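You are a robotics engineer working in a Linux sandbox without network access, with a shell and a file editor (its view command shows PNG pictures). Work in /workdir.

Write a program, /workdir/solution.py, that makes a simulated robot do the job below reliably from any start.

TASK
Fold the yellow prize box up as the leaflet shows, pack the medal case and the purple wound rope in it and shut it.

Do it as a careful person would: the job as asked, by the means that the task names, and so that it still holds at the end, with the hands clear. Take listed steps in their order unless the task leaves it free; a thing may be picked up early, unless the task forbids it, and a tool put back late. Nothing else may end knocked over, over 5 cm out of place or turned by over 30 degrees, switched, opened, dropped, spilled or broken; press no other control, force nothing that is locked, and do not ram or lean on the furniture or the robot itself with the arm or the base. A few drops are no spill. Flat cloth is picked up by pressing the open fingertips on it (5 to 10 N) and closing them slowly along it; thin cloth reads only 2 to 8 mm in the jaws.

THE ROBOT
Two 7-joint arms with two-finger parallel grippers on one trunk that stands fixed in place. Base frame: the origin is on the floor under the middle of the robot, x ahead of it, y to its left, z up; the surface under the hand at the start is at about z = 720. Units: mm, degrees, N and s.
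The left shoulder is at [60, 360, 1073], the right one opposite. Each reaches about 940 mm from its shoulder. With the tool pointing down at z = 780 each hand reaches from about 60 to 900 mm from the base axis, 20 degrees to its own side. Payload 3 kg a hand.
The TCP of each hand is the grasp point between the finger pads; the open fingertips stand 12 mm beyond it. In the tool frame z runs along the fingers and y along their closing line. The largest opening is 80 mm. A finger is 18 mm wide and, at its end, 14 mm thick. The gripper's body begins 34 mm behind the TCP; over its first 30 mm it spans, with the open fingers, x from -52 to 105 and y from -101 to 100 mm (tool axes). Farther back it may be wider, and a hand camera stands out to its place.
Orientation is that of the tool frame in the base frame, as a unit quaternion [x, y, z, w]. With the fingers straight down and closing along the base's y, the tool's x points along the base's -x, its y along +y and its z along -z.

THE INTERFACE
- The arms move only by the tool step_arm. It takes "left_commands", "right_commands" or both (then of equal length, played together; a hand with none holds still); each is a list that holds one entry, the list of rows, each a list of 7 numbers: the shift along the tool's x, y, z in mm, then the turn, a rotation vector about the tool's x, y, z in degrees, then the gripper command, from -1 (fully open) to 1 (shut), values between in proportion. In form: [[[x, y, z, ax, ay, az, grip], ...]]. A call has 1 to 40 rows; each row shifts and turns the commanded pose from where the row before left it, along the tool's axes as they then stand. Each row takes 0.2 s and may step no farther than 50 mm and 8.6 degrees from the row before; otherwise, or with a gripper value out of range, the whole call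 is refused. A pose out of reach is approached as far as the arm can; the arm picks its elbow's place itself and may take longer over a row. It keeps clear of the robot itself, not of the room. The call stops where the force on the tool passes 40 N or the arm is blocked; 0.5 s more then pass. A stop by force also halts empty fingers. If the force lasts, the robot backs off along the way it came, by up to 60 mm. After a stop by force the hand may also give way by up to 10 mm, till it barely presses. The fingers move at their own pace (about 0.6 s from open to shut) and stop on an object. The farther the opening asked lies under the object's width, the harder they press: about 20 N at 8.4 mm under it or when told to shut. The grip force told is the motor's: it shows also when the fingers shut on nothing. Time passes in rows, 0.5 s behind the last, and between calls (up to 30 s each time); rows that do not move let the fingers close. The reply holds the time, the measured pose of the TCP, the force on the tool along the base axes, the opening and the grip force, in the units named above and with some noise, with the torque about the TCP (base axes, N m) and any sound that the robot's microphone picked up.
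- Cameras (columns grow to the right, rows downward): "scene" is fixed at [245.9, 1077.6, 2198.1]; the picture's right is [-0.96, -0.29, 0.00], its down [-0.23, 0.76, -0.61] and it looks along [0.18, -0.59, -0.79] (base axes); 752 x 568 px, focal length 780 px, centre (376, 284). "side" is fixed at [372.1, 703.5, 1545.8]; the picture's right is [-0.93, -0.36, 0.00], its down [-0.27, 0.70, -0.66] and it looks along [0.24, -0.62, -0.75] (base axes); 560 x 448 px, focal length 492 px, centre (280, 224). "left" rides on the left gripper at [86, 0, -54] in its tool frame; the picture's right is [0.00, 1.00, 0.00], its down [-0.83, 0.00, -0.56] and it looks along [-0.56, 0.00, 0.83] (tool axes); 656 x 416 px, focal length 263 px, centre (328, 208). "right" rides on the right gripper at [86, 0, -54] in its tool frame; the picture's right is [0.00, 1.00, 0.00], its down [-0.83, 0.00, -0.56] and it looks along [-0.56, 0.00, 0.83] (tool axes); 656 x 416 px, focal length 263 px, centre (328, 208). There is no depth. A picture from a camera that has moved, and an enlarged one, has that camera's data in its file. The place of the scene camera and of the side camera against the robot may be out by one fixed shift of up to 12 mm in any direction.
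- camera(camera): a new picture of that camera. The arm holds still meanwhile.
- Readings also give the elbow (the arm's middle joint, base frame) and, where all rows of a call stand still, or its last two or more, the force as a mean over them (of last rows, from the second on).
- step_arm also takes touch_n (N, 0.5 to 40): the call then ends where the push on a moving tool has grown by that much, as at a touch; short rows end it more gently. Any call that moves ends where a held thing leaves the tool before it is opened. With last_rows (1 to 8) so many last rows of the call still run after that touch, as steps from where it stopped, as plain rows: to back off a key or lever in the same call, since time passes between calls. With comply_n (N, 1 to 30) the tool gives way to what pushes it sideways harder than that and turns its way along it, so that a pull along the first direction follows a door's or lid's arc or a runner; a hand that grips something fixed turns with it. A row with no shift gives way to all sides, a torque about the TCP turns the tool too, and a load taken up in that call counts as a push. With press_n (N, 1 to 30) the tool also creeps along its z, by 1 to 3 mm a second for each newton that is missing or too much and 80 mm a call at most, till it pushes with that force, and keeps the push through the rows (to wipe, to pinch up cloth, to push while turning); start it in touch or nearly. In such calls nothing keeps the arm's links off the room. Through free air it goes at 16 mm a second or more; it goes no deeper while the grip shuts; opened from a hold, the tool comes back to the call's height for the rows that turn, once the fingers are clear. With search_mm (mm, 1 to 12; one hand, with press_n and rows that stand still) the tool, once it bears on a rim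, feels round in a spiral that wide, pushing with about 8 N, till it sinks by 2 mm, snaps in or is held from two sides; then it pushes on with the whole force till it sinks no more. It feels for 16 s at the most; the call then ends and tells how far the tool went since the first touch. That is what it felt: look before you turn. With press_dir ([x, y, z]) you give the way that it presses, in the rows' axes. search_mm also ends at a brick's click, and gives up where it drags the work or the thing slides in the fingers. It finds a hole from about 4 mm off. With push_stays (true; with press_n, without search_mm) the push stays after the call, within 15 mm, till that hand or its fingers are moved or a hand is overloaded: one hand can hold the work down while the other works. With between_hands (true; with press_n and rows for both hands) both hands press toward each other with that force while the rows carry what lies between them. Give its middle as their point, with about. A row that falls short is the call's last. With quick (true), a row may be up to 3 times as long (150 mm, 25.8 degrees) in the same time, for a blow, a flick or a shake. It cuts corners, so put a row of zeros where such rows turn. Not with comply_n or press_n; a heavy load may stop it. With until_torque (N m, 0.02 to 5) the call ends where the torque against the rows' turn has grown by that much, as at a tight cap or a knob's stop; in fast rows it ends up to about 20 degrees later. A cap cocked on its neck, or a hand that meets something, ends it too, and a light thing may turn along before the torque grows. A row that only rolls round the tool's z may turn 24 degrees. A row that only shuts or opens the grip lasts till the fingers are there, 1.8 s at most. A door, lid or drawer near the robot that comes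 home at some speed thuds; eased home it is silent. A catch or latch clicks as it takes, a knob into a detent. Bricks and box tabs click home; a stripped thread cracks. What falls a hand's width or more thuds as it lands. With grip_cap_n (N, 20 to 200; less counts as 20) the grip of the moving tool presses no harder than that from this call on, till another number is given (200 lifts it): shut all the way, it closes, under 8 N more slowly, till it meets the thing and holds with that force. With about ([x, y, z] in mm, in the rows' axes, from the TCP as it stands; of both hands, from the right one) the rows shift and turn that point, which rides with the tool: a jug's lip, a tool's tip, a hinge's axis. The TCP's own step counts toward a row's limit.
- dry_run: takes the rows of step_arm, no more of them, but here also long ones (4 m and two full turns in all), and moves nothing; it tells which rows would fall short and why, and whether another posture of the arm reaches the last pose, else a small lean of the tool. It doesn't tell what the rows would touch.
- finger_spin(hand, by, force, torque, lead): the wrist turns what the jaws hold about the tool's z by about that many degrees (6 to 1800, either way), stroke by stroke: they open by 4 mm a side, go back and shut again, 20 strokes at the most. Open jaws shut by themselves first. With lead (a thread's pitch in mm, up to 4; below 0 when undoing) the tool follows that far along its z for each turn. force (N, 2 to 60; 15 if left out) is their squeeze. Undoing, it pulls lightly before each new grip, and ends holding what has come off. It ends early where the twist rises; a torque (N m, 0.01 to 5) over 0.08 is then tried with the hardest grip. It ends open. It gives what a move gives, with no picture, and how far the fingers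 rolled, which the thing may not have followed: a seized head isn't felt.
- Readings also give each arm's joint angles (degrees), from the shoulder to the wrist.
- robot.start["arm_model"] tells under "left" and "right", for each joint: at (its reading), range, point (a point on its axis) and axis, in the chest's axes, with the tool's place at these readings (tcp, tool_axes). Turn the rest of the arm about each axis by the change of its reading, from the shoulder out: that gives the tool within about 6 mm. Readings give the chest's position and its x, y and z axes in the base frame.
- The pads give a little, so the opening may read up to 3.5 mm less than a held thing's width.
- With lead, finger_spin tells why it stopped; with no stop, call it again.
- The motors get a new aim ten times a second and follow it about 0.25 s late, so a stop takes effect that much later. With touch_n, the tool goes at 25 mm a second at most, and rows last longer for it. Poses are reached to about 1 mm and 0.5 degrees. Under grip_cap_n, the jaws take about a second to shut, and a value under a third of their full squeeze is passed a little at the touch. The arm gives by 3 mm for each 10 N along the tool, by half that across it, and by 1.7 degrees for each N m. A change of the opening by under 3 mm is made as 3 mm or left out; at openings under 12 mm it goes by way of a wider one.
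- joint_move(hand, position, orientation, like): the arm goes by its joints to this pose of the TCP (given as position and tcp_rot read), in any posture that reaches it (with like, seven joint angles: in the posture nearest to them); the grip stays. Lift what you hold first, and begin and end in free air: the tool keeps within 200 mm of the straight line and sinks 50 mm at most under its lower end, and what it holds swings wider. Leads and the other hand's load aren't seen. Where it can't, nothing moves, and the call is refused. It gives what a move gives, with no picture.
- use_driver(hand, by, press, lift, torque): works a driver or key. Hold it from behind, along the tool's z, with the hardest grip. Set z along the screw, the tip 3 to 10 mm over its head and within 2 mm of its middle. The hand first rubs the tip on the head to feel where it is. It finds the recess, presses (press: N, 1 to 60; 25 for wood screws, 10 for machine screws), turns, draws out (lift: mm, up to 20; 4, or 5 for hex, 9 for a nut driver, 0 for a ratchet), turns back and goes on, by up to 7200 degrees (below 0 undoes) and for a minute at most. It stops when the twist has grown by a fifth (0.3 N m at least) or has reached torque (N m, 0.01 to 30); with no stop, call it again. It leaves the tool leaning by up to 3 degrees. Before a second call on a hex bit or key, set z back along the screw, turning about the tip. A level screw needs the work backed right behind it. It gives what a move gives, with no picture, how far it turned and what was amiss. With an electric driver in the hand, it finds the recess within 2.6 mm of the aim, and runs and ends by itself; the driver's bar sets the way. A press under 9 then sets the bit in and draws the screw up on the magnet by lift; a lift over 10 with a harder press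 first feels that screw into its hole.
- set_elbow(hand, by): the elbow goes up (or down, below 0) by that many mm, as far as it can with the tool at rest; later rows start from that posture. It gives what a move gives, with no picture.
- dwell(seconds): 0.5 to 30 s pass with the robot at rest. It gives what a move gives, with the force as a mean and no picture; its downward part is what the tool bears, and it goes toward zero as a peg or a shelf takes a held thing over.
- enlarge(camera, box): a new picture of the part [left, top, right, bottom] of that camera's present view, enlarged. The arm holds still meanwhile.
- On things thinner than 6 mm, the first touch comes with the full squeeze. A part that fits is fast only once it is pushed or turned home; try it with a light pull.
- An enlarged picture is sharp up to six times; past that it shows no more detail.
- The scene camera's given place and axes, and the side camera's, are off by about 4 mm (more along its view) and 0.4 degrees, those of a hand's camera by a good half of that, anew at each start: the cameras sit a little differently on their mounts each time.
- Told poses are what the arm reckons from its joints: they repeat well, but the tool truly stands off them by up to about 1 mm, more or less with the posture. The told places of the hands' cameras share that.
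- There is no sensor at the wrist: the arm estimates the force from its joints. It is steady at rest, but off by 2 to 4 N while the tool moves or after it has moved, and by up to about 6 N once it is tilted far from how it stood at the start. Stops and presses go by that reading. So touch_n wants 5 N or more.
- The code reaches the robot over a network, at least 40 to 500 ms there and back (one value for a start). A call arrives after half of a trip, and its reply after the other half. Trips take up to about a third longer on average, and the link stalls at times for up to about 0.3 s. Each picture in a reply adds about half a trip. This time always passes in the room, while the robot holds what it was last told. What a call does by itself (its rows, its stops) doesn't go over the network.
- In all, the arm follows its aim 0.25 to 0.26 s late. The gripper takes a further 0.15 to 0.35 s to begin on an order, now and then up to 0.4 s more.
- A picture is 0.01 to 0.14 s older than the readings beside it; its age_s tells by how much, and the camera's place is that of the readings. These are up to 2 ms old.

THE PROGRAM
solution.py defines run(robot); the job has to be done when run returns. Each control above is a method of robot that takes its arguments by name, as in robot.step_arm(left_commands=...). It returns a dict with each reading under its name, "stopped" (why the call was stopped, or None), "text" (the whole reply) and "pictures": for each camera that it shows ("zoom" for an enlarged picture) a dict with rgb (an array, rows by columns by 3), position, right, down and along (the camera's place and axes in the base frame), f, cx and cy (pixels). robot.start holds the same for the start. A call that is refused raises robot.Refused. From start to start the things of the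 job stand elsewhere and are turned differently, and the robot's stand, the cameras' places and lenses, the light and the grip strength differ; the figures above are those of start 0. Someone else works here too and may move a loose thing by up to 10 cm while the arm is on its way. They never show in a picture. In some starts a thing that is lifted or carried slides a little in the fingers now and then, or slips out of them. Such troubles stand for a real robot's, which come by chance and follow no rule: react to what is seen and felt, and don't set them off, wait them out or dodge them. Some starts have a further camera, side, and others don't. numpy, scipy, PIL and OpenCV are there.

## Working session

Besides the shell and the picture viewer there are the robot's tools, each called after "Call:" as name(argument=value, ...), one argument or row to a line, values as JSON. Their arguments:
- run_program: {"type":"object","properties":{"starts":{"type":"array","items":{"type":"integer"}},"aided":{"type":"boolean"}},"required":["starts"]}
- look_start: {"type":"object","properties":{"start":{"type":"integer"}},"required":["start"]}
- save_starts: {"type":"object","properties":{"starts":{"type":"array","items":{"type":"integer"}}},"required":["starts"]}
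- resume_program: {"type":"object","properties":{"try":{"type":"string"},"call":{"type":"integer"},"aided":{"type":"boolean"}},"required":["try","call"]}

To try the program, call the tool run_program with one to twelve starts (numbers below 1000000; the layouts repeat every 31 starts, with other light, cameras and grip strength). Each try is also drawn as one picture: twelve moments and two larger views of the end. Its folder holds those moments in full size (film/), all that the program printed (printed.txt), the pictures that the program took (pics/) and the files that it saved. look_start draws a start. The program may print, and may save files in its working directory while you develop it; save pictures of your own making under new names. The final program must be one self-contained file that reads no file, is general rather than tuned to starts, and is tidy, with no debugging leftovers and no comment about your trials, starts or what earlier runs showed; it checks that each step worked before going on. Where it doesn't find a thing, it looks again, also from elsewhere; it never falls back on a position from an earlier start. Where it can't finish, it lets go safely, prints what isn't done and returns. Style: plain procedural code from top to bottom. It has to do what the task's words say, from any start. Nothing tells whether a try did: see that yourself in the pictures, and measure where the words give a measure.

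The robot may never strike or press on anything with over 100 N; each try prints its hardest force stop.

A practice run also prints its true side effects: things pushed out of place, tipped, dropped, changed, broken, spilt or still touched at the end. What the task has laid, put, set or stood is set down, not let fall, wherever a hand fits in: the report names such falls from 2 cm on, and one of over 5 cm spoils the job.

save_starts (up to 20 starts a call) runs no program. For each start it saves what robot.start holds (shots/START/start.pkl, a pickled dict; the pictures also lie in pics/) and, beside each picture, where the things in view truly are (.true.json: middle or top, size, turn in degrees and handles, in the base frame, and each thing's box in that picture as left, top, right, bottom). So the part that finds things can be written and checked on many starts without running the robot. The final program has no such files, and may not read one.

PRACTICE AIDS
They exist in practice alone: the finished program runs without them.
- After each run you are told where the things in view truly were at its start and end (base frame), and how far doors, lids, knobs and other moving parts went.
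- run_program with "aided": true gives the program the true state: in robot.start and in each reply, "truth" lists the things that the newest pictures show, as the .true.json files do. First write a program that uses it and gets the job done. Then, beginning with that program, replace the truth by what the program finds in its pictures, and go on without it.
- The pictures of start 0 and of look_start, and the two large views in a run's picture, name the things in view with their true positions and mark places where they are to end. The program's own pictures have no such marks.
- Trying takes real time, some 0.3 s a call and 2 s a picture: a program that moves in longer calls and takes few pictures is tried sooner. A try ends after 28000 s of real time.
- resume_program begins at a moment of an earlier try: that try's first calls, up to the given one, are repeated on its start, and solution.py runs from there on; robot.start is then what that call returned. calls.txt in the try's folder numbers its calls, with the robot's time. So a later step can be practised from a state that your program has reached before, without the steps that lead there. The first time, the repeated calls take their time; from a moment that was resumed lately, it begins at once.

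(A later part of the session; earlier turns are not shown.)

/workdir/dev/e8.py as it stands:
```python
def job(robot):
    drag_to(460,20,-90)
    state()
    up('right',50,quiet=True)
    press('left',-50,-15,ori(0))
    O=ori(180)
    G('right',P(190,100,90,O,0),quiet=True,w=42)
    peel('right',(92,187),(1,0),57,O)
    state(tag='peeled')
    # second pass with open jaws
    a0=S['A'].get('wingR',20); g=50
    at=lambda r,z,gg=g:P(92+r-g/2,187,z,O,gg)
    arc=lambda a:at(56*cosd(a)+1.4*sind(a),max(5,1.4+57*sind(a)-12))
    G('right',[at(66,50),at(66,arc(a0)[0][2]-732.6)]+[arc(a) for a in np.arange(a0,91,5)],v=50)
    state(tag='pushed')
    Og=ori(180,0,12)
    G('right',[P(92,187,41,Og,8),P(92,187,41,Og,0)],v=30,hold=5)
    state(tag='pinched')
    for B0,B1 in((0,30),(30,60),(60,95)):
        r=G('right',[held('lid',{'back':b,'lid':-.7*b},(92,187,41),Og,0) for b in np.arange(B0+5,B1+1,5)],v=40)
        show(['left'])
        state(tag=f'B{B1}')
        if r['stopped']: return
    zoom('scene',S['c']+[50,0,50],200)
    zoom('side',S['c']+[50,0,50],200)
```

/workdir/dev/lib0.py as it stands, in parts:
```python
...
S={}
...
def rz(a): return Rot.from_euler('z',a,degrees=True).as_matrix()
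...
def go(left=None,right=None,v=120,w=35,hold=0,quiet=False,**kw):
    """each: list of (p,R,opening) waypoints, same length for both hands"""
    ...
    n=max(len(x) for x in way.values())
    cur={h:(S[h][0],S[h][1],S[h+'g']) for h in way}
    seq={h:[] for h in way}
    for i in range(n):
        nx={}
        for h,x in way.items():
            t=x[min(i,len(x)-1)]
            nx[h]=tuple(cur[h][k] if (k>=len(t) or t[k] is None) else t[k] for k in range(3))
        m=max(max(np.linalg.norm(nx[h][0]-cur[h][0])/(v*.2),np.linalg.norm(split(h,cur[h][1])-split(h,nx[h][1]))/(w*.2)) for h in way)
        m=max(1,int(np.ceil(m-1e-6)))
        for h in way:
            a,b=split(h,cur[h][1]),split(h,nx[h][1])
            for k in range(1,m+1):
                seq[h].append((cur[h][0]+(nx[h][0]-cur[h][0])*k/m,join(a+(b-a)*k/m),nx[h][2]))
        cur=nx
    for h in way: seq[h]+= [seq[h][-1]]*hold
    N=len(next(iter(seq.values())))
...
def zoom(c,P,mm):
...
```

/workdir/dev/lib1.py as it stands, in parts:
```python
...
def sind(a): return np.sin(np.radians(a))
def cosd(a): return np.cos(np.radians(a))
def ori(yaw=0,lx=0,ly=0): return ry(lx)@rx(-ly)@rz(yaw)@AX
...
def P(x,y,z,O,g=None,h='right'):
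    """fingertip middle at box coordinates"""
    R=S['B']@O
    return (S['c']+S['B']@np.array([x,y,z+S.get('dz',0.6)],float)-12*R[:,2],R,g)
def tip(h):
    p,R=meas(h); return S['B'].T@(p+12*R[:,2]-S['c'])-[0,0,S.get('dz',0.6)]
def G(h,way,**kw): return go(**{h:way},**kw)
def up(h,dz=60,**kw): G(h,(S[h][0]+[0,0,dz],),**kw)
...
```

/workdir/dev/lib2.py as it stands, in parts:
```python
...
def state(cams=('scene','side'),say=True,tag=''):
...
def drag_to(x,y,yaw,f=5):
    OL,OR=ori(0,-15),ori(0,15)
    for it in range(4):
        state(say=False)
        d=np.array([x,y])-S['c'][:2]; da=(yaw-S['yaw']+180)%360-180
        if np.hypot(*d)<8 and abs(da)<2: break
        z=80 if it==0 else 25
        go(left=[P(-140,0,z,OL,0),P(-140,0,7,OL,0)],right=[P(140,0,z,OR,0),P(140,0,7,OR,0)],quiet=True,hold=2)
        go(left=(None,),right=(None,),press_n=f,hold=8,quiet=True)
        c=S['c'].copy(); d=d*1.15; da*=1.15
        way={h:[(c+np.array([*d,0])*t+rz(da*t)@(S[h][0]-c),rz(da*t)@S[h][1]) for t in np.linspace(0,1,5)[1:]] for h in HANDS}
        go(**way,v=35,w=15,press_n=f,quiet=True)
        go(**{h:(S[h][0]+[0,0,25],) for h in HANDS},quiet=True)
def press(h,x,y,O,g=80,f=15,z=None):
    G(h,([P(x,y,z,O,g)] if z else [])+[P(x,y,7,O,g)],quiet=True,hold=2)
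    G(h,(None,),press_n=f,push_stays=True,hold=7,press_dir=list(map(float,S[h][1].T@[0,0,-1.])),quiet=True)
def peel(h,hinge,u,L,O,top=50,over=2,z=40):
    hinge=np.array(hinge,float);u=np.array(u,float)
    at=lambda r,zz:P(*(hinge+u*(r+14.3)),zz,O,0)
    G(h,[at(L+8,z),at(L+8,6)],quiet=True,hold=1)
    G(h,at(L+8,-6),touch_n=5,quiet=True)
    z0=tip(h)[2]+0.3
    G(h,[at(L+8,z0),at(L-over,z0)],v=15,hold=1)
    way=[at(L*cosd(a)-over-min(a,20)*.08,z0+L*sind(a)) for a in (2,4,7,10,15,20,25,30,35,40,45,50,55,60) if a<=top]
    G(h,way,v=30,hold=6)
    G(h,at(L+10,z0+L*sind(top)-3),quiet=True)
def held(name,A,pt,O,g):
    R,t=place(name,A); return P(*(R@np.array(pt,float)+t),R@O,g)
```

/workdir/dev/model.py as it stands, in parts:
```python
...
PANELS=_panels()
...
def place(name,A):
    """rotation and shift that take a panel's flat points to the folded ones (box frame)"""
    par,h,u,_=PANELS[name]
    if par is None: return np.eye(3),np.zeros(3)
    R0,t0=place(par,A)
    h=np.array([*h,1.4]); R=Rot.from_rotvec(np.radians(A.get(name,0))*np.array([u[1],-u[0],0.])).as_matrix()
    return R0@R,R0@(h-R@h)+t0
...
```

```bash
cd /workdir && python3 - <<'EOF'
s=open('dev/lib2.py').read()
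a=s.index('def peel');b=s.index('def held')
s=s[:a]+'''def peel(h,hinge,u,L,O,top=40,f=8,z=40):
    hinge=np.array(hinge,float);u=np.array(u,float)
    at=lambda r,zz:P(*(hinge+u*(r+14.3)),zz,O,0)
    G(h,[at(L+6,z),at(L+6,6)],quiet=True,hold=1)
    G(h,at(L+6,-6),touch_n=5,quiet=True)
    z0=tip(h)[2]+0.3
    G(h,[at(L+6,z0),at(L+1,z0)],v=15,quiet=True)
    pd=list(map(float,S[h][1].T@S['B']@[*-u,0]))
    G(h,(None,),hold=6,press_n=f,press_dir=pd)
    r0=(tip(h)[:2]-hinge)@u-14.3
    way=[at(r0+L*(cosd(a)-1),z0+L*sind(a)) for a in (2,4,7,10,15,20,25,30,35,40,45,50,55,60) if a<=top]
    G(h,way,v=30,press_n=f,press_dir=pd)
    state(tag='lifted')
    G(h,(None,),hold=8,quiet=True)
    G(h,at(L+10,z0+L*sind(top)-3),quiet=True)
'''+s[b:]
open('dev/lib2.py','w').write(s)
s=open('dev/e8.py').read()
s=s.replace("""    drag_to(460,20,-90)
""","").replace("""    press('left',-50,-15,ori(0))
""","""    G('left',P(-125,187,60,ori(-90,-10),40),quiet=True)
    press('left',-125,187,ori(-90,-10),g=30)
""").replace("""    for B0,B1""","""    up('left',40,quiet=True)
    press('left',-50,-15,ori(0),z=40)
    for B0,B1""")
open('dev/e8.py','w').write(s)
EOF
./m dev/e8.py; head -14 runs/014_start18/calls.txt
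```

```text
1 0.2 s camera
2 0.4 s camera
3 4.8 s step_arm
4 7.4 s step_arm
5 10.4 s step_arm
6 11.5 s step_arm
7 11.7 s camera
8 11.9 s camera
9 12.2 s camera
10 12.5 s camera
11 13.9 s step_arm
12 15.7 s step_arm
13 18.0 s step_arm
14 23.0 s step_arm
```

Call:
resume_program(
  try="runs/014_start18",
  call=8,
  aided=true,
)

```text
start 18: the program ran to its end; ended at 56 s after 28 calls; force stops 1, the hardest at 40 N; side effects: prize box is still touched; prize box right dust is still touched; picture: runs/015_start18/film.png
truly, at the start (base frame, mm): yellow prize box middle [506.0, 49.0, 721.0], turned -82.0 degrees; medal case middle [592.0, -296.0, 728.0], turned 169.0 degrees; yellow prize box inside top [510.0, 50.0, 723.0], turned -82.0 degrees; purple wound rope middle [644.0, 465.0, 736.0], turned -83.0 degrees; yellow prize box right inner wall middle [534.0, -159.0, 721.0], turned to 0.0 degrees (shut 90.0, open 0.0); yellow prize box right wall top middle [529.0, -123.0, 721.0], turned to 0.0 degrees (shut 90.0, open 0.0); yellow prize box right outer wall middle [524.0, -86.0, 721.0], turned to -0.0 degrees (shut 90.0, open 0.0); yellow prize box right front ear middle [436.0, -86.0, 721.0], turned to -0.0 degrees (shut 90.0, open 0.0); yellow prize box right back ear middle [609.0, -63.0, 721.0], turned to 0.0 degrees (shut 90.0, open 0.0); yellow prize box left inner wall middle [479.0, 258.0, 721.0], turned to 0.0 degrees (shut 90.0, open 0.0); yellow prize box left wall top middle [484.0, 222.0, 721.0], turned to 0.0 degrees (shut 90.0, open 0.0); yellow prize box right lid wing middle [696.0, -43.0, 721.0], turned to 0.0 degrees (shut 90.0, open 0.0); yellow prize box left back ear middle [577.0, 184.0, 721.0], turned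 to 0.0 degrees (shut 90.0, open 0.0); yellow prize box left outer wall middle [488.0, 185.0, 721.0], turned to -0.0 degrees (shut 90.0, open 0.0); yellow prize box front wall middle [418.0, 38.0, 721.0], turned to 0.0 degrees (shut 90.0, open 0.0); yellow prize box left lid wing middle [666.0, 188.0, 721.0], turned to 0.0 degrees (shut 90.0, open 0.0)
truly, at the end (base frame, mm): yellow prize box middle [463.0, 22.0, 722.0], turned -90.0 degrees; medal case middle [592.0, -296.0, 728.0], turned 169.0 degrees; yellow prize box inside top [467.0, 22.0, 723.0], turned -90.0 degrees; purple wound rope middle [644.0, 465.0, 736.0], turned -83.0 degrees; yellow prize box right lid wing middle [640.0, -69.0, 746.0], turned to 89.5 degrees (shut 90.0, open 0.0); yellow prize box front wall middle [374.0, 21.0, 722.0], turned to 0.0 degrees (shut 90.0, open 0.0); yellow prize box left outer wall middle [462.0, 159.0, 722.0], turned to 0.1 degrees (shut 90.0, open 0.0); yellow prize box left front ear middle [375.0, 146.0, 722.0], turned to 0.2 degrees (shut 90.0, open 0.0); yellow prize box lid middle [639.0, 23.0, 722.0], turned to 0.0 degrees (shut 90.0, open 0.0); yellow prize box back wall middle [552.0, 22.0, 722.0], turned to -0.0 degrees (shut 90.0, open 0.0); yellow prize box right back ear middle [551.0, -102.0, 722.0], turned to 0.0 degrees (shut 90.0, open 0.0); yellow prize box left wall top middle [462.0, 196.0, 722.0], turned to 0.4 degrees (shut 90.0, open 0.0); yellow prize box tuck flap middle [723.0, 23.0, 722.0], turned to 0.1 degrees (shut 90.0, open 0.0); yellow prize box left back ear middle [550.0, 147.0, 722.0], turned to 0.1 degrees (shut 90.0, open 0.0); yellow prize box left inner wall middle [462.0, 232.0, 722.0], turned to -0.0 degrees (shut 90.0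, open 0.0); yellow prize box right outer wall middle [464.0, -115.0, 722.0], turned to 0.0 degrees (shut 90.0, open 0.0)
truly, parts that move: yellow prize box right inner wall turns from 90 (shut) to 0 (open) degrees: 0 at the start, 0 to 0 on the way, -0 at the end; yellow prize box right wall top turns from 90 (shut) to 0 (open) degrees: 0 at the start, 0 to 0.4 on the way, 0.4 at the end; yellow prize box right outer wall turns from 90 (shut) to 0 (open) degrees: -0 at the start, -0 to -0 on the way, 0 at the end; yellow prize box right front ear turns from 90 (shut) to 0 (open) degrees: -0 at the start, -0 to -0 on the way, 0 at the end; yellow prize box right back ear turns from 90 (shut) to 0 (open) degrees: 0 at the start, 0 to 0 on the way, 0 at the end; yellow prize box left inner wall turns from 90 (shut) to 0 (open) degrees: 0 at the start, 0 to 0 on the way, -0 at the end; yellow prize box left wall top turns from 90 (shut) to 0 (open) degrees: 0 at the start, 0 to 0.4 on the way, 0.4 at the end; yellow prize box right lid wing turns from 90 (shut) to 0 (open) degrees: 0 at the start, 0 to 90.3 on the way, 89.5 at the end
 [] t=12 box [462.1  18.8] -89.9 tilt 0 
t=33.3 R [160.7 188.9   0.3] e=[ 1.9  3.6 -0.1] a=0.4 F=[ 0.9 -9.   2.5] w=0.0 q=[  -6   51   27  103  -38   36 -136] |  
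t=35.9 R [148.1 186.5  37.7] e=[-0.5 -0.7  0.7] a=0.2 F=[ 2.1 -3.8  0.3] w=0.0 q=[  -7   47   30  105  -36   38 -136] |  
 [lifted] t=36 box [462.8  22. ] -90.4 tilt 0 wingR=40
 [peeled] t=40 box [462.7  22.1] -90.4 tilt 0 wingR=18
t=46.2 R [ 68.3 185.7  47.1] e=[-1.3  2.4  0.7] a=0.6 F=[ 0.6 -0.4  1.1] w=50.2 q=[   0   50   31   97  -35   43 -132] |  
 [pushed] t=46 box [463.4  21.1] -90.1 tilt 0 wingR=89
t=50.1 R [ 91.5 185.8  40.6] e=[-1.2  0.5 -0.4] a=0.3 F=[ 1.6 -1.3  0.2] w=2.6 q=[  -2   56   34   88  -27   57 -141] |  
 [pinched] t=50 box [463.6  21. ] -90.1 tilt 0 wingR=90
STOP stopped in row 17 (left hand): the force on the tool passed its limit at 40 N (the reading
t=55.8 L [-50.1 -16.4   3.7] e=[0. 0. 0.] a=0.0 F=[ 1.   1.3 -2.2] w=80.1 q=[ 45  31  -6 136  15  13  25] |  stopped in row 17 (left hand): the force on the tool passed its limit at 40 N (the readings are from after the stop); the commanded pose is now the measured one
 [FAILED] t=56 box [462.9  21.9] -89.7 tilt 0 wingR=90
```

```bash
cd /workdir && python3 - <<'EOF'
s=open('dev/lib0.py').read()
s=s.replace("m=max(max(np.linalg.norm(nx[h][0]-cur[h][0])/(v*.2),","vv=min([x[min(i,len(x)-1)][3] for x in way.values() if len(x[min(i,len(x)-1)])>3] or [v])\n        m=max(max(np.linalg.norm(nx[h][0]-cur[h][0])/(vv*.2),")
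open('dev/lib0.py','w').write(s)
s=open('dev/lib2.py').read()
s=s.replace("+[P(x,y,7,O,g)],quiet=True,hold=2)","+[P(x,y,22,O,g),P(x,y,7,O,g)+(30,)],quiet=True)")
s=s.replace("go(left=[P(-140,0,z,OL,0),P(-140,0,7,OL,0)],right=[P(140,0,z,OR,0),P(140,0,7,OR,0)],quiet=True,hold=2)","go(left=[P(-140,0,z,OL,0),P(-140,0,25,OL,0),P(-140,0,10,OL,0)+(30,)],right=[P(140,0,z,OR,0),P(140,0,25,OR,0),P(140,0,10,OR,0)],quiet=True)")
s=s.replace("G(h,[at(L+6,z),at(L+6,6)],quiet=True,hold=1)","G(h,[at(L+6,z),at(L+6,20),at(L+6,6)+(30,)],quiet=True)")
open('dev/lib2.py','w').write(s)
EOF
cat > dev/e9.py <<'EOF'
def job(robot):
    S['rightg']=0
    state(); Og=ori(180,0,12)
    up('left',40,quiet=True)
    press('left',-50,-15,ori(0),z=40)
    for B0,B1 in((0,30),(30,60),(60,95)):
        r=G('right',[held('lid',{'back':b,'lid':-.7*b},(92,187,41),Og,0) for b in np.arange(B0+5,B1+1,5)],v=40)
        state(tag=f'B{B1}')
    zoom('side',S['c']+[50,0,50],200)
    G('left',[P(-50,-15,30,ori(0),80),P(-230,-60,110,ori(0),80)],quiet=True)
    for B0,B1 in((95,125),(125,155)):
        r=G('right',[held('lid',{'back':b,'lid':-.7*b},(92,187,41),Og,0) for b in np.arange(B0+5,B1+1,5)],v=40)
        state(tag=f'B{B1}')
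    zoom('side',S['c']+[50,0,50],200)
    G('right',(None,),hold=25)
    r=G('right',[held('lid',{'back':b,'lid':-66},(92,187,41),Og,0) for b in (120,100)],v=40)
    state(tag='back')
    G('right',(None,None,30),hold=6)
    state(tag='open')
    p,R=S['right'];G('right',(p-60*R[:,2],),hold=10)
    state(tag='free')
    zoom('side',S['c']+[50,0,50],200)
    G('right',(None,),hold=39)
    state(tag='later')
EOF
./m dev/e9.py; tail -12 runs/015_start18/calls.txt
```

```text
25 40.0 s camera
26 40.2 s camera
27 46.2 s step_arm
28 46.3 s camera
29 46.6 s camera
30 50.1 s step_arm
31 50.3 s camera
32 50.5 s camera
33 51.9 s step_arm
34 55.8 s step_arm
35 56.0 s camera
36 56.2 s camera
```

Call:
resume_program(
  try="runs/015_start18",
  call=30,
  aided=true,
)

```text
start 18: the program ran to its end; ended at 104 s after 38 calls; force stops 0; side effects: prize box on the floor; picture: runs/016_start18/film.png
truly, at the start (base frame, mm): yellow prize box middle [506.0, 49.0, 721.0], turned -82.0 degrees; medal case middle [592.0, -296.0, 728.0], turned 169.0 degrees; yellow prize box inside top [510.0, 50.0, 723.0], turned -82.0 degrees; purple wound rope middle [644.0, 465.0, 736.0], turned -83.0 degrees; yellow prize box right inner wall middle [534.0, -159.0, 721.0], turned to 0.0 degrees (shut 90.0, open 0.0); yellow prize box right wall top middle [529.0, -123.0, 721.0], turned to 0.0 degrees (shut 90.0, open 0.0); yellow prize box right outer wall middle [524.0, -86.0, 721.0], turned to -0.0 degrees (shut 90.0, open 0.0); yellow prize box right front ear middle [436.0, -86.0, 721.0], turned to -0.0 degrees (shut 90.0, open 0.0); yellow prize box right back ear middle [609.0, -63.0, 721.0], turned to 0.0 degrees (shut 90.0, open 0.0); yellow prize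 box left inner wall middle [479.0, 258.0, 721.0], turned to 0.0 degrees (shut 90.0, open 0.0); yellow prize box left wall top middle [484.0, 222.0, 721.0], turned to 0.0 degrees (shut 90.0, open 0.0); yellow prize box right lid wing middle [696.0, -43.0, 721.0], turned to 0.0 degrees (shut 90.0, open 0.0); yellow prize box left back ear middle [577.0, 184.0, 721.0], turned to 0.0 degrees (shut 90.0, open 0.0); yellow prize box left outer wall middle [488.0, 185.0, 721.0], turned to -0.0 degrees (shut 90.0, open 0.0); yellow prize box front wall middle [418.0, 38.0, 721.0], turned to 0.0 degrees (shut 90.0, open 0.0); yellow prize box left lid wing middle [666.0, 188.0, 721.0], turned to 0.0 degrees (shut 90.0, open 0.0)
truly, at the end (base frame, mm): yellow prize box middle [336.0, 13.0, 24.0], turned -88.0 degrees; medal case middle [592.0, -296.0, 728.0], turned 169.0 degrees; yellow prize box inside top [340.0, 13.0, 24.0], turned -88.0 degrees; purple wound rope middle [644.0, 465.0, 736.0], turned -83.0 degrees
truly, parts that move: yellow prize box right inner wall turns from 90 (shut) to 0 (open) degrees: 0 at the start, 0 to 0 on the way, -0 at the end; yellow prize box right wall top turns from 90 (shut) to 0 (open) degrees: 0 at the start, 0 to 0.4 on the way, 0.4 at the end; yellow prize box right outer wall turns from 90 (shut) to 0 (open) degrees: -0 at the start, -0.1 to -0 on the way, -0 at the end; yellow prize box right front ear turns from 90 (shut) to 0 (open) degrees: -0 at the start, -0 to -0 on the way, 0 at the end; yellow prize box right back ear turns from 90 (shut) to 0 (open) degrees: 0 at the start, 0 to 0 on the way, 0 at the end; yellow prize box left inner wall turns from 90 (shut) to 0 (open) degrees: 0 at the start, 0 to 0.8 on the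 way, 0.8 at the end; yellow prize box left wall top turns from 90 (shut) to 0 (open) degrees: 0 at the start, 0 to 1.1 on the way, 1.1 at the end; yellow prize box right lid wing turns from 90 (shut) to 0 (open) degrees: 0 at the start, 0 to 90.3 on the way, 85.2 at the end
 [] t=50 box [463.6  21. ] -90.1 tilt 0 wingR=90
t=60.2 R [ 91.1 171.4  84.4] e=[0.2 0.9 0.3] a=0.9 F=[ 3.3  0.2 -4.2] w=2.6 q=[  -4   44   34  102  -32   46 -135] |  
 [B30] t=60 box [463.1  21. ] -90.1 tilt 2 back=20 fearL=1 front=2 lid=-10 outerL=2 wingR=89
t=63.8 R [ 91.6 138.5 117.9] e=[0.2 0.4 0.8] a=0.7 F=[ 3.3 -2.6 -5.5] w=2.6 q=[  -5   33   34  116  -37   35 -126] |  
 [B60] t=64 box [461.8  20.8] -90.3 tilt 3 back=37 fearL=1 front=3 lid=-10 outerL=2 wingR=89
t=66.9 R [ 91.9  88.9 136.1] e=[1.3 0.1 2.4] a=0.4 F=[ 7.4 -3.6 -2.9] w=2.6 q=[   0   21   28  130  -50   23 -109] |  
 [B95] t=67 box [461.5  20.7] -90.9 tilt 1 back=63 fearL=1 front=1 lid=-12 outerL=2 wingR=89
t=72.9 R [ 90.9  43.8 128. ] e=[-0.3  0.9  1.1] a=0.8 F=[0.  0.1 0.6] w=2.6 q=[ 10  17  20 137 -75  17 -80] |  
 [B125] t=73 box [415.4  25.9] -92.4 tilt 2 back=49 fearL=1 front?=1 lid=9 wingR=88
t=76.5 R [ 90.8  10.6 106.8] e=[0.2 1.  3. ] a=1.0 F=[ 2.2 -0.7  4.3] w=2.6 q=[  18   13   22  145 -102   26  -43] |  
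 [B155] t=76 box [340.8  40.6] -97.0 tilt 0 back=33 fearL?=1 front?=1 lid=36 wingR=86
t=83.1 R [ 95.3  93.6 106.6] e=[0.2 0.9 2.8] a=1.0 F=[ 1.8 -0.4  3.8] w=2.6 q=[  18   13   22  145 -102   26  -43] |  
t=87.2 R [ 90.7  75.  137.3] e=[-0.1  1.3  1. ] a=0.3 F=[ 1.5 -0.8  0.8] w=2.6 q=[ 16   6  23 149 -63  20 -75] |  
 [back] t=87 box [313.3  52.5] -101.0 tilt 14 back=27 fearL?=1 front?=1 innerL=1 lid=16 outerL=3 topL=1 wingR=85
t=90.2 R [ 91.8 110.7 137. ] e=[0.  1.  0.7] a=0.3 F=[ 0.8 -1.5 -0.3] w=29.4 q=[ 16   6  24 149 -62  20 -76] |  
few 1
 [open] t=90 box [313.3  52.5] -101.0 tilt 24 back?=27 fearL?=1 front?=1 innerL?=1 lid?=16 outerL?=3 topL?=1 wingR?=85
t=93.9 R [ 94.2  88.  192.2] e=[-0.3  0.2  0.3] a=0.3 F=[ 1.  -0.5 -0.9] w=29.4 q=[ 19  -7  26 155 -38  22 -94] |  
few 1
 [free] t=94 box [313.3  52.5] -101.0 tilt 24 back?=27 fearL?=1 front?=1 innerL?=1 lid?=16 outerL?=3 topL?=1 wingR?=85
t=103.3 R [ 94.2  88.  192.2] e=[-0.3  0.2  0.3] a=0.3 F=[ 0.9 -0.6 -1. ] w=29.4 q=[ 19  -7  26 155 -38  22 -94] |  
few 1
 [later] t=103 box [313.3  52.5] -101.0 tilt 24 back?=27 fearL?=1 front?=1 innerL?=1 lid?=16 outerL?=3 topL?=1 wingR?=85
```

```bash
cd /workdir && cat >> dev/lib2.py <<'EOF'
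def lean(O,u,a): return Rot.from_rotvec(np.radians(a)*np.array([-u[1],u[0],0.])).as_matrix()@O
def padpeel(h,hinge,u,L,O,top=40,f=8,z=40,g=80,t=3):
    """the far finger's pad lifts the flap's edge"""
    hinge=np.array(hinge,float);u=np.array(u,float); O=lean(O,u,t)
    at=lambda r,zz:P(*(hinge+u*(r-g/2)),zz+g/2*sind(t),O,g)
    G(h,[at(L+5,z),at(L+5,20),at(L+5,7)+(30,)],quiet=True)
    G(h,at(L+5,-4),touch_n=5,quiet=True)
    z0=tip(h)[2]-g/2*sind(t)+0.2
    G(h,[at(L+5,z0),at(L+1,z0)],v=15,quiet=True)
    pd=list(map(float,S[h][1].T@S['B']@[*-u,0]))
    G(h,(None,),hold=6,press_n=f,press_dir=pd)
    r0=(tip(h)[:2]-hinge)@u+g/2
    print('edge at',r0-L,'z0',z0)
    way=[at(r0+L*(cosd(a)-1),z0+L*sind(a)) for a in (2,4,7,10,15,20,25,30,35,40,45,50,55,60,65,70) if a<=top]
    G(h,way,v=30,press_n=f,press_dir=pd)
    state(tag='lifted')
    G(h,(None,),hold=5,quiet=True)
    G(h,at(L+6,z0+L*sind(top)-3),quiet=True,v=60)
EOF
cat > dev/e10.py <<'EOF'
def job(robot):
    drag_to(410,40,-90)
    state()
    up('right',50,quiet=True)
    press('left',-30,-15,ori(0))
    O=ori(90); X=30
    G('right',P(120,200,90,O,80),quiet=True,w=42)
    padpeel('right',(X,230.2),(0,1),60.8,O)
    state(tag='peeled')
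    a0=S['A'].get('tuck',20); g=50
    at=lambda r,z,gg=g:P(X,230.2+r-g/2,z,O,gg)
    zz=lambda a:max(6,1.4+61*sind(a)-12)
    arc=lambda a:at(60*cosd(a)+1.4*sind(a),zz(a))
    G('right',[at(68,40),at(68,zz(a0))]+[arc(a) for a in np.arange(a0,91,5)],v=50)
    state(tag='pushed')
    G('right',[P(X,230.2,45,O,8),P(X,230.2,45,O,0)],v=30,hold=5)
    state(tag='pinched')
EOF
./m dev/e10.py
```

```text
(no output)
```

Call:
resume_program(
  try="runs/014_start18",
  call=8,
  aided=true,
)

```text
start 18: the program ran to its end; ended at 55 s after 31 calls; force stops 0; side effects: prize box is still touched; picture: runs/017_start18/film.png
truly, at the start (base frame, mm): yellow prize box middle [506.0, 49.0, 721.0], turned -82.0 degrees; medal case middle [592.0, -296.0, 728.0], turned 169.0 degrees; yellow prize box inside top [510.0, 50.0, 723.0], turned -82.0 degrees; purple wound rope middle [644.0, 465.0, 736.0], turned -83.0 degrees; yellow prize box right inner wall middle [534.0, -159.0, 721.0], turned to 0.0 degrees (shut 90.0, open 0.0); yellow prize box right wall top middle [529.0, -123.0, 721.0], turned to 0.0 degrees (shut 90.0, open 0.0); yellow prize box right outer wall middle [524.0, -86.0, 721.0], turned to -0.0 degrees (shut 90.0, open 0.0); yellow prize box right front ear middle [436.0, -86.0, 721.0], turned to -0.0 degrees (shut 90.0, open 0.0); yellow prize box right back ear middle [609.0, -63.0, 721.0], turned to 0.0 degrees (shut 90.0, open 0.0); yellow prize box left inner wall middle [479.0, 258.0, 721.0], turned to 0.0 degrees (shut 90.0, open 0.0); yellow prize box left wall top middle [484.0, 222.0, 721.0], turned to 0.0 degrees (shut 90.0, open 0.0); yellow prize box right lid wing middle [696.0, -43.0, 721.0], turned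 to 0.0 degrees (shut 90.0, open 0.0); yellow prize box left back ear middle [577.0, 184.0, 721.0], turned to 0.0 degrees (shut 90.0, open 0.0); yellow prize box left outer wall middle [488.0, 185.0, 721.0], turned to -0.0 degrees (shut 90.0, open 0.0); yellow prize box front wall middle [418.0, 38.0, 721.0], turned to 0.0 degrees (shut 90.0, open 0.0); yellow prize box left lid wing middle [666.0, 188.0, 721.0], turned to 0.0 degrees (shut 90.0, open 0.0)
truly, at the end (base frame, mm): yellow prize box middle [411.0, 42.0, 721.0], turned -89.0 degrees; medal case middle [592.0, -296.0, 728.0], turned 169.0 degrees; yellow prize box inside top [415.0, 42.0, 723.0], turned -89.0 degrees; purple wound rope middle [644.0, 465.0, 736.0], turned -83.0 degrees; yellow prize box tuck flap middle [671.0, 48.0, 722.0], turned to 0.1 degrees (shut 90.0, open 0.0); yellow prize box lid middle [587.0, 46.0, 722.0], turned to -0.3 degrees (shut 90.0, open 0.0); yellow prize box front wall middle [322.0, 40.0, 722.0], turned to 0.0 degrees (shut 90.0, open 0.0); yellow prize box back wall middle [500.0, 44.0, 722.0], turned to 0.2 degrees (shut 90.0, open 0.0); yellow prize box left outer wall middle [408.0, 179.0, 721.0], turned to 0.0 degrees (shut 90.0, open 0.0); yellow prize box right lid wing middle [590.0, -71.0, 722.0], turned to 0.0 degrees (shut 90.0, open 0.0); yellow prize box left front ear middle [321.0, 164.0, 722.0], turned to 0.1 degrees (shut 90.0, open 0.0); yellow prize box left back ear middle [496.0, 168.0, 722.0], turned to 0.0 degrees (shut 90.0, open 0.0); yellow prize box left wall top middle [407.0, 216.0, 722.0], turned to 0.4 degrees (shut 90.0, open 0.0); yellow prize box left lid wing middle [585.0, 163.0, 722.0], turned to 0.0 degrees (shut 90.0, open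 0.0); yellow prize box right outer wall middle [414.0, -95.0, 722.0], turned to 0.0 degrees (shut 90.0, open 0.0); yellow prize box right front ear middle [326.0, -85.0, 722.0], turned to 0.0 degrees (shut 90.0, open 0.0)
truly, parts that move: yellow prize box right inner wall turns from 90 (shut) to 0 (open) degrees: 0 at the start, 0 to 0 on the way, -0 at the end; yellow prize box right wall top turns from 90 (shut) to 0 (open) degrees: 0 at the start, 0 to 0.4 on the way, 0.4 at the end; yellow prize box right outer wall turns from 90 (shut) to 0 (open) degrees: -0 at the start, -0 to -0 on the way, 0 at the end; yellow prize box right front ear turns from 90 (shut) to 0 (open) degrees: -0 at the start, -0 to -0 on the way, 0 at the end; yellow prize box right back ear turns from 90 (shut) to 0 (open) degrees: 0 at the start, 0 to 0 on the way, 0 at the end; yellow prize box left inner wall turns from 90 (shut) to 0 (open) degrees: 0 at the start, 0 to 0 on the way, -0 at the end; yellow prize box left wall top turns from 90 (shut) to 0 (open) degrees: 0 at the start, 0 to 0.5 on the way, 0.4 at the end; yellow prize box right lid wing turns from 90 (shut) to 0 (open) degrees: 0 at the start, 0 to 0 on the way, 0 at the end
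 [] t=22 box [412.1  42. ] -88.3 tilt 0 
t=38.7 R [ 31.6 249.9   3.6] e=[-2.  -1.7  0.5] a=0.2 F=[ 7.9 -1.  -0.1] w=80.1 q=[ 19  59  16  79 -17  47 -52] |  
edge at -1.062945946394123 z0 1.0212878578933144
t=41.4 R [ 31.  245.1  43.6] e=[ 9.3 -0.7  1.4] a=0.5 F=[11.2 -0.1  1.7] w=80.1 q=[ 18  54  17  83 -17  48 -51] |  
 [lifted] t=41 box [410.9  41.9] -88.7 tilt 0 back=3 lid=8 tuck=4
 [peeled] t=45 box [410.8  41.9] -88.7 tilt 0 tuck=1
t=50.8 R [ 27.9 201.1  48.7] e=[-4.7  2.  -1.7] a=0.7 F=[-0.1 -0.4 -0.5] w=49.9 q=[ 19  46  17  96 -18  41 -46] |  
 [pushed] t=51 box [410.9  41.9] -88.7 tilt 0 
t=54.7 R [ 27.6 224.3  43. ] e=[-5.8  2.3 -2. ] a=1.0 F=[-1.3  0.1  0.1] w=0.0 q=[ 19  50  16  90 -18  43 -48] |  
 [pinched] t=55 box [411.   41.9] -88.7 tilt 0
```

```bash
cd /workdir && cat > plan.py <<'EOF'
import numpy as np,pickle,cv2
from scipy.spatial.transform import Rotation as Rot
from scipy.optimize import least_squares
exec(open('dev/lib0.py').read());exec(open('dev/lib1.py').read());exec(open('dev/model.py').read())
def samples(poly,s=3.):
    poly=np.array(poly,float);lo,hi=poly.min(0),poly.max(0)
    g=np.array([(x,y) for x in np.arange(lo[0],hi[0],s*2) for y in np.arange(lo[1],hi[1],s*2)])
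    g=[p for p in g if cv2.pointPolygonTest(poly.astype('f4'),(float(p[0]),float(p[1])),False)>0]
    for a,b in zip(poly,np.roll(poly,-1,0)):
        n=int(np.linalg.norm(b-a)/s)+1; g+=[a+(b-a)*i/n for i in range(n)]
    return np.c_[np.array(g),np.full(len(g),1.4)]
SAM={n:samples(p[3]) for n,p in PANELS.items()}
def cloud(A,names=None):
    out=[];lab=[]
    for n in names or PANELS:
        R,t=place(n,A); out.append(SAM[n]@R.T+t); lab+=[n]*len(SAM[n])
    return np.vstack(out),np.array(lab)
from scipy.spatial import ConvexHull
def box(xs,ys,zs): return np.array([(x,y,z) for x in xs for y in ys for z in zs],float)
def cyl(r,z0,z1): return np.array([(r*cosd(a),r*sind(a),z) for a in range(0,360,30) for z in(z0,z1)])
_c={}
def parts(g):
    if g in _c: return _c[g]
    Pp={}
    for s,n in((1,'+'),(-1,'-')):
        y=lambda *v:[s*(g/2+a) for a in v]
        Pp['pad'+n]=np.vstack([box((-9,9),y(0,14.5),(-5,9)),box((-6,6),y(0,14.5),(12,))])
        Pp['fing'+n]=np.vstack([box((-9,9),y(8,15),(-5,)),box((-10.5,10.5),y(18,26),(-22,))])
        Pp['carr'+n]=box((-10.5,10.5),y(9,26),(-22,-36))
    Pp['body']=np.vstack([box((-17,17),(-92,92),(-34,)),box((-21,21),(-102,102),(-44,)),box((-24,24),(-102,102),(-65,)),box((-29,29),(-96,96),(-100,)),box((-29,29),(-85,85),(-111,))])
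    Pp['block']=box((-53,-30),(-17,17),(-45,-82))
    Pp['cam']=np.array([(x,y,z) for x,z in((96,-46),(111,-68),(91,-82),(76,-60)) for y in(-21,21)],float)
    Pp['brack']=np.array([(x,y,z) for x,z in((84,-68),(91,-82),(28,-95),(28,-86)) for y in(-12,12)],float)
    Pp['link7']=cyl(45,-111,-165)
    Pp['pilot']=box((-38,38),(-92,92),(-115,-150))
    Pp['link6']=cyl(50,-165,-270)
    _c[g]={k:(v,ConvexHull(v).equations) for k,v in Pp.items()}
    return _c[g]
def clear(tp,O,g,pts,lab=None,skip=(),table=True,detail=False):
    """tp: fingertip middle, O: tool axes, both in the box frame"""
    q=(pts-(np.array(tp)-12*O[:,2]))@O; res={}
    near=np.linalg.norm(q-[0,0,-110],axis=1)<230
    q=q[near]
    for k,(v,e) in parts(g).items():
        d=(q@e[:,:3].T+e[:,3]).max(1)-1.4 if len(q) else np.array([99.])
        i=d.argmin(); best=(d[i],lab[near][i] if lab is not None and len(q) else '')
        if k.rstrip('+-') in skip or k in skip: best=(99,'')
        z=((v-[0,0,12])@O[2]+tp[2]).min()-3
        if table and z<best[0] and not k.startswith('pad'): best=(z,'table')
        res[k]=best
    if detail: return res
    k=min(res,key=lambda k:res[k][0]); return res[k][0],k,res[k][1]
def handpts(tp,O,g):
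    out=[]
    for k,(v,e) in parts(g).items():
        H=ConvexHull(v)
        for s in H.simplices:
            for w in [(a,b,6-a-b) for a in range(7) for b in range(7-a)]: out.append(np.array(w)/6@v[s])
    return (np.array(out)-[0,0,12])@O.T+tp
AM=pickle.load(open('shots/18/start.pkl','rb'))['arm_model']
def fk(h,q):
    m=AM[h];R=np.eye(3);t=np.zeros(3);pts=[]
    for i in range(7):
        p=np.array(m['point'][i]);pts.append(R@p+t+[0,0,1073])
        Q=Rot.from_rotvec(np.array(m['axis'][i])*np.radians(q[i]-m['at'][i])).as_matrix()
        t=R@(p-Q@p)+t;R=R@Q
    return R@m['tcp']+t+[0,0,1073],R@np.array(m['tool_axes']).T,np.array(pts)
def ik(h,p,R,q0=None):
    rg=np.array(AM[h]['range']);q0=np.array([10,20,10,125,0,45,-40.]) if q0 is None else np.array(q0,float)
    def f(q):
        a,B,_=fk(h,q); return np.r_[a-p,Rot.from_matrix(B@R.T).as_rotvec(degrees=True)*3,(q-q0)*.01]
    s=least_squares(f,np.clip(q0,rg[:,0]+5,rg[:,1]-5),bounds=(rg[:,0]+3,rg[:,1]-3),max_nfev=60)
    return s.x,np.linalg.norm(s.fun[:6])
def world(tp,O,c=(480,0),yaw=-90):
    B=rz(yaw);R=B@O; return np.array([*c,720.])+B@tp-12*R[:,2],R
EOF
cat > p1.py <<'EOF'
from plan import *
import itertools
# push on the back wall's outer face with the fingertips; search hand orientation
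def contact(A,X,r,O,g):
    R,t=place('back',A); n=R[:,2]; c=R@[X,55.5+r,0]+t
    V=np.vstack([parts(g)[k][0] for k in('pad+','pad-')])-[0,0,12]
    W=V@O.T; d=W@n; k=d>d.max()-0.5
    return c-W[k].mean(0)
rng=np.random.default_rng(0)
for B in (25,35,45,55,70,90,120,150):
    A={'back':B,'lid':0};pts,lab=cloud(A); best=[]
    for it in range(2500):
        az=rng.uniform(-30,90);el=rng.uniform(0,70);sp=rng.uniform(0,360);X=rng.uniform(70,106);r=rng.uniform(50,62) if X>88 else rng.uniform(50,95)
        u=np.array([cosd(az),sind(az)]);O=Rot.from_rotvec(np.radians(90-el)*np.array([-u[1],u[0],0])).as_matrix()@ori(sp)
        tp=contact(A,X,r,O,0)
        c=clear(tp,O,0,pts,lab,skip=('pad','fing'))
        best.append((round(c[0],1),c[1],str(c[2]),dict(az=round(az),el=round(el),sp=round(sp),X=round(X),r=round(r))))
    best.sort(key=lambda b:-b[0]); print(B)
    for b in best[:3]: print('   ',b)
    for b in [b for b in best if b[3]['az']<35][:2]: print('  side',b)
EOF
time python3 p1.py
```

```text
25
    (np.float64(2.9), 'carr-', 'wingR', {'az': -30, 'el': 62, 'sp': 121, 'X': 92, 'r': 61})
    (np.float64(2.4), 'carr-', 'lid', {'az': -30, 'el': 66, 'sp': 117, 'X': 73, 'r': 85})
    (np.float64(1.9), 'carr-', 'wingR', {'az': -28, 'el': 65, 'sp': 116, 'X': 100, 'r': 62})
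  side (np.float64(2.9), 'carr-', 'wingR', {'az': -30, 'el': 62, 'sp': 121, 'X': 92, 'r': 61})
  side (np.float64(2.4), 'carr-', 'lid', {'az': -30, 'el': 66, 'sp': 117, 'X': 73, 'r': 85})
35
    (np.float64(0.5), 'carr-', 'bearR', {'az': -29, 'el': 59, 'sp': 310, 'X': 99, 'r': 60})
    (np.float64(-0.2), 'body', 'wingR', {'az': -20, 'el': 55, 'sp': 219, 'X': 104, 'r': 56})
    (np.float64(-0.5), 'block', 'wingR', {'az': -28, 'el': 70, 'sp': 330, 'X': 71, 'r': 86})
  side (np.float64(0.5), 'carr-', 'bearR', {'az': -29, 'el': 59, 'sp': 310, 'X': 99, 'r': 60})
  side (np.float64(-0.2), 'body', 'wingR', {'az': -20, 'el': 55, 'sp': 219, 'X': 104, 'r': 56})
45
    (np.float64(8.5), 'block', 'table', {'az': 70, 'el': 13, 'sp': 356, 'X': 80, 'r': 87})
    (np.float64(1.8), 'body', 'lid', {'az': 76, 'el': 21, 'sp': 2, 'X': 86, 'r': 73})
    (np.float64(-1.8), 'body', 'table', {'az': 40, 'el': 20, 'sp': 331, 'X': 100, 'r': 53})
  side (np.float64(-2.0), 'body', 'wingR', {'az': -27, 'el': 45, 'sp': 212, 'X': 100, 'r': 52})
  side (np.float64(-2.4), 'body', 'bearR', {'az': -24, 'el': 39, 'sp': 234, 'X': 105, 'r': 57})
55
    (np.float64(10.8), 'carr-', 'wingR', {'az': 54, 'el': 10, 'sp': 353, 'X': 87, 'r': 89})
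    (np.float64(4.3), 'brack', 'lid', {'az': 87, 'el': 26, 'sp': 5, 'X': 85, 'r': 82})
    (np.float64(2.2), 'brack', 'lid', {'az': 63, 'el': 21, 'sp': 349, 'X': 80, 'r': 73})
  side (np.float64(-1.9), 'body', 'wingR', {'az': 28, 'el': 26, 'sp': 312, 'X': 101, 'r': 54})
  side (np.float64(-2.5), 'body', 'bearR', {'az': -23, 'el': 35, 'sp': 241, 'X': 100, 'r': 62})
70
    (np.float64(16.0), 'body', 'wingR', {'az': 74, 'el': 0, 'sp': 339, 'X': 78, 'r': 85})
    (np.float64(12.7), 'block', 'table', {'az': 64, 'el': 0, 'sp': 334, 'X': 81, 'r': 78})
    (np.float64(9.8), 'body', 'wingR', {'az': 67, 'el': 4, 'sp': 335, 'X': 72, 'r': 82})
  side (np.float64(0.5), 'cam', 'wingR', {'az': 29, 'el': 17, 'sp': 279, 'X': 96, 'r': 57})
  side (np.float64(-1.7), 'block', 'table', {'az': 34, 'el': 8, 'sp': 292, 'X': 98, 'r': 59})
90
    (np.float64(30.3), 'carr-', 'wingR', {'az': 87, 'el': 2, 'sp': 4, 'X': 88, 'r': 86})
    (np.float64(27.3), 'block', 'table', {'az': 87, 'el': 8, 'sp': 11, 'X': 78, 'r': 82})
    (np.float64(20.1), 'carr-', 'wingR', {'az': 80, 'el': 17, 'sp': 345, 'X': 86, 'r': 81})
  side (np.float64(5.5), 'body', 'bearR', {'az': 28, 'el': 25, 'sp': 4, 'X': 82, 'r': 92})
  side (np.float64(2.7), 'body', 'wingR', {'az': 26, 'el': 47, 'sp': 3, 'X': 87, 'r': 83})
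120
    (np.float64(30.1), 'carr-', 'wingR', {'az': 87, 'el': 34, 'sp': 2, 'X': 101, 'r': 62})
    (np.float64(29.7), 'carr-', 'bearR', {'az': 90, 'el': 23, 'sp': 359, 'X': 81, 'r': 94})
    (np.float64(29.5), 'body', 'table', {'az': 86, 'el': 31, 'sp': 21, 'X': 84, 'r': 62})
  side (np.float64(12.4), 'carr+', 'wingR', {'az': 33, 'el': 35, 'sp': 52, 'X': 81, 'r': 93})
  side (np.float64(12.1), 'carr+', 'bearR', {'az': 30, 'el': 37, 'sp': 157, 'X': 105, 'r': 59})
150
    (np.float64(32.3), 'carr+', 'bearR', {'az': 86, 'el': 60, 'sp': 137, 'X': 77, 'r': 63})
    (np.float64(31.7), 'carr-', 'bearR', {'az': 89, 'el': 57, 'sp': 93, 'X': 72, 'r': 72})
    (np.float64(31.0), 'carr-', 'outerR', {'az': 89, 'el': 58, 'sp': 29, 'X': 91, 'r': 53})
  side (np.float64(20.1), 'carr+', 'bearR', {'az': 28, 'el': 64, 'sp': 206, 'X': 99, 'r': 60})
  side (np.float64(19.0), 'block', 'wingR', {'az': 19, 'el': 69, 'sp': 217, 'X': 94, 'r': 53})
real	1m30.373s
user	1m32.769s
sys	0m0.232s
```

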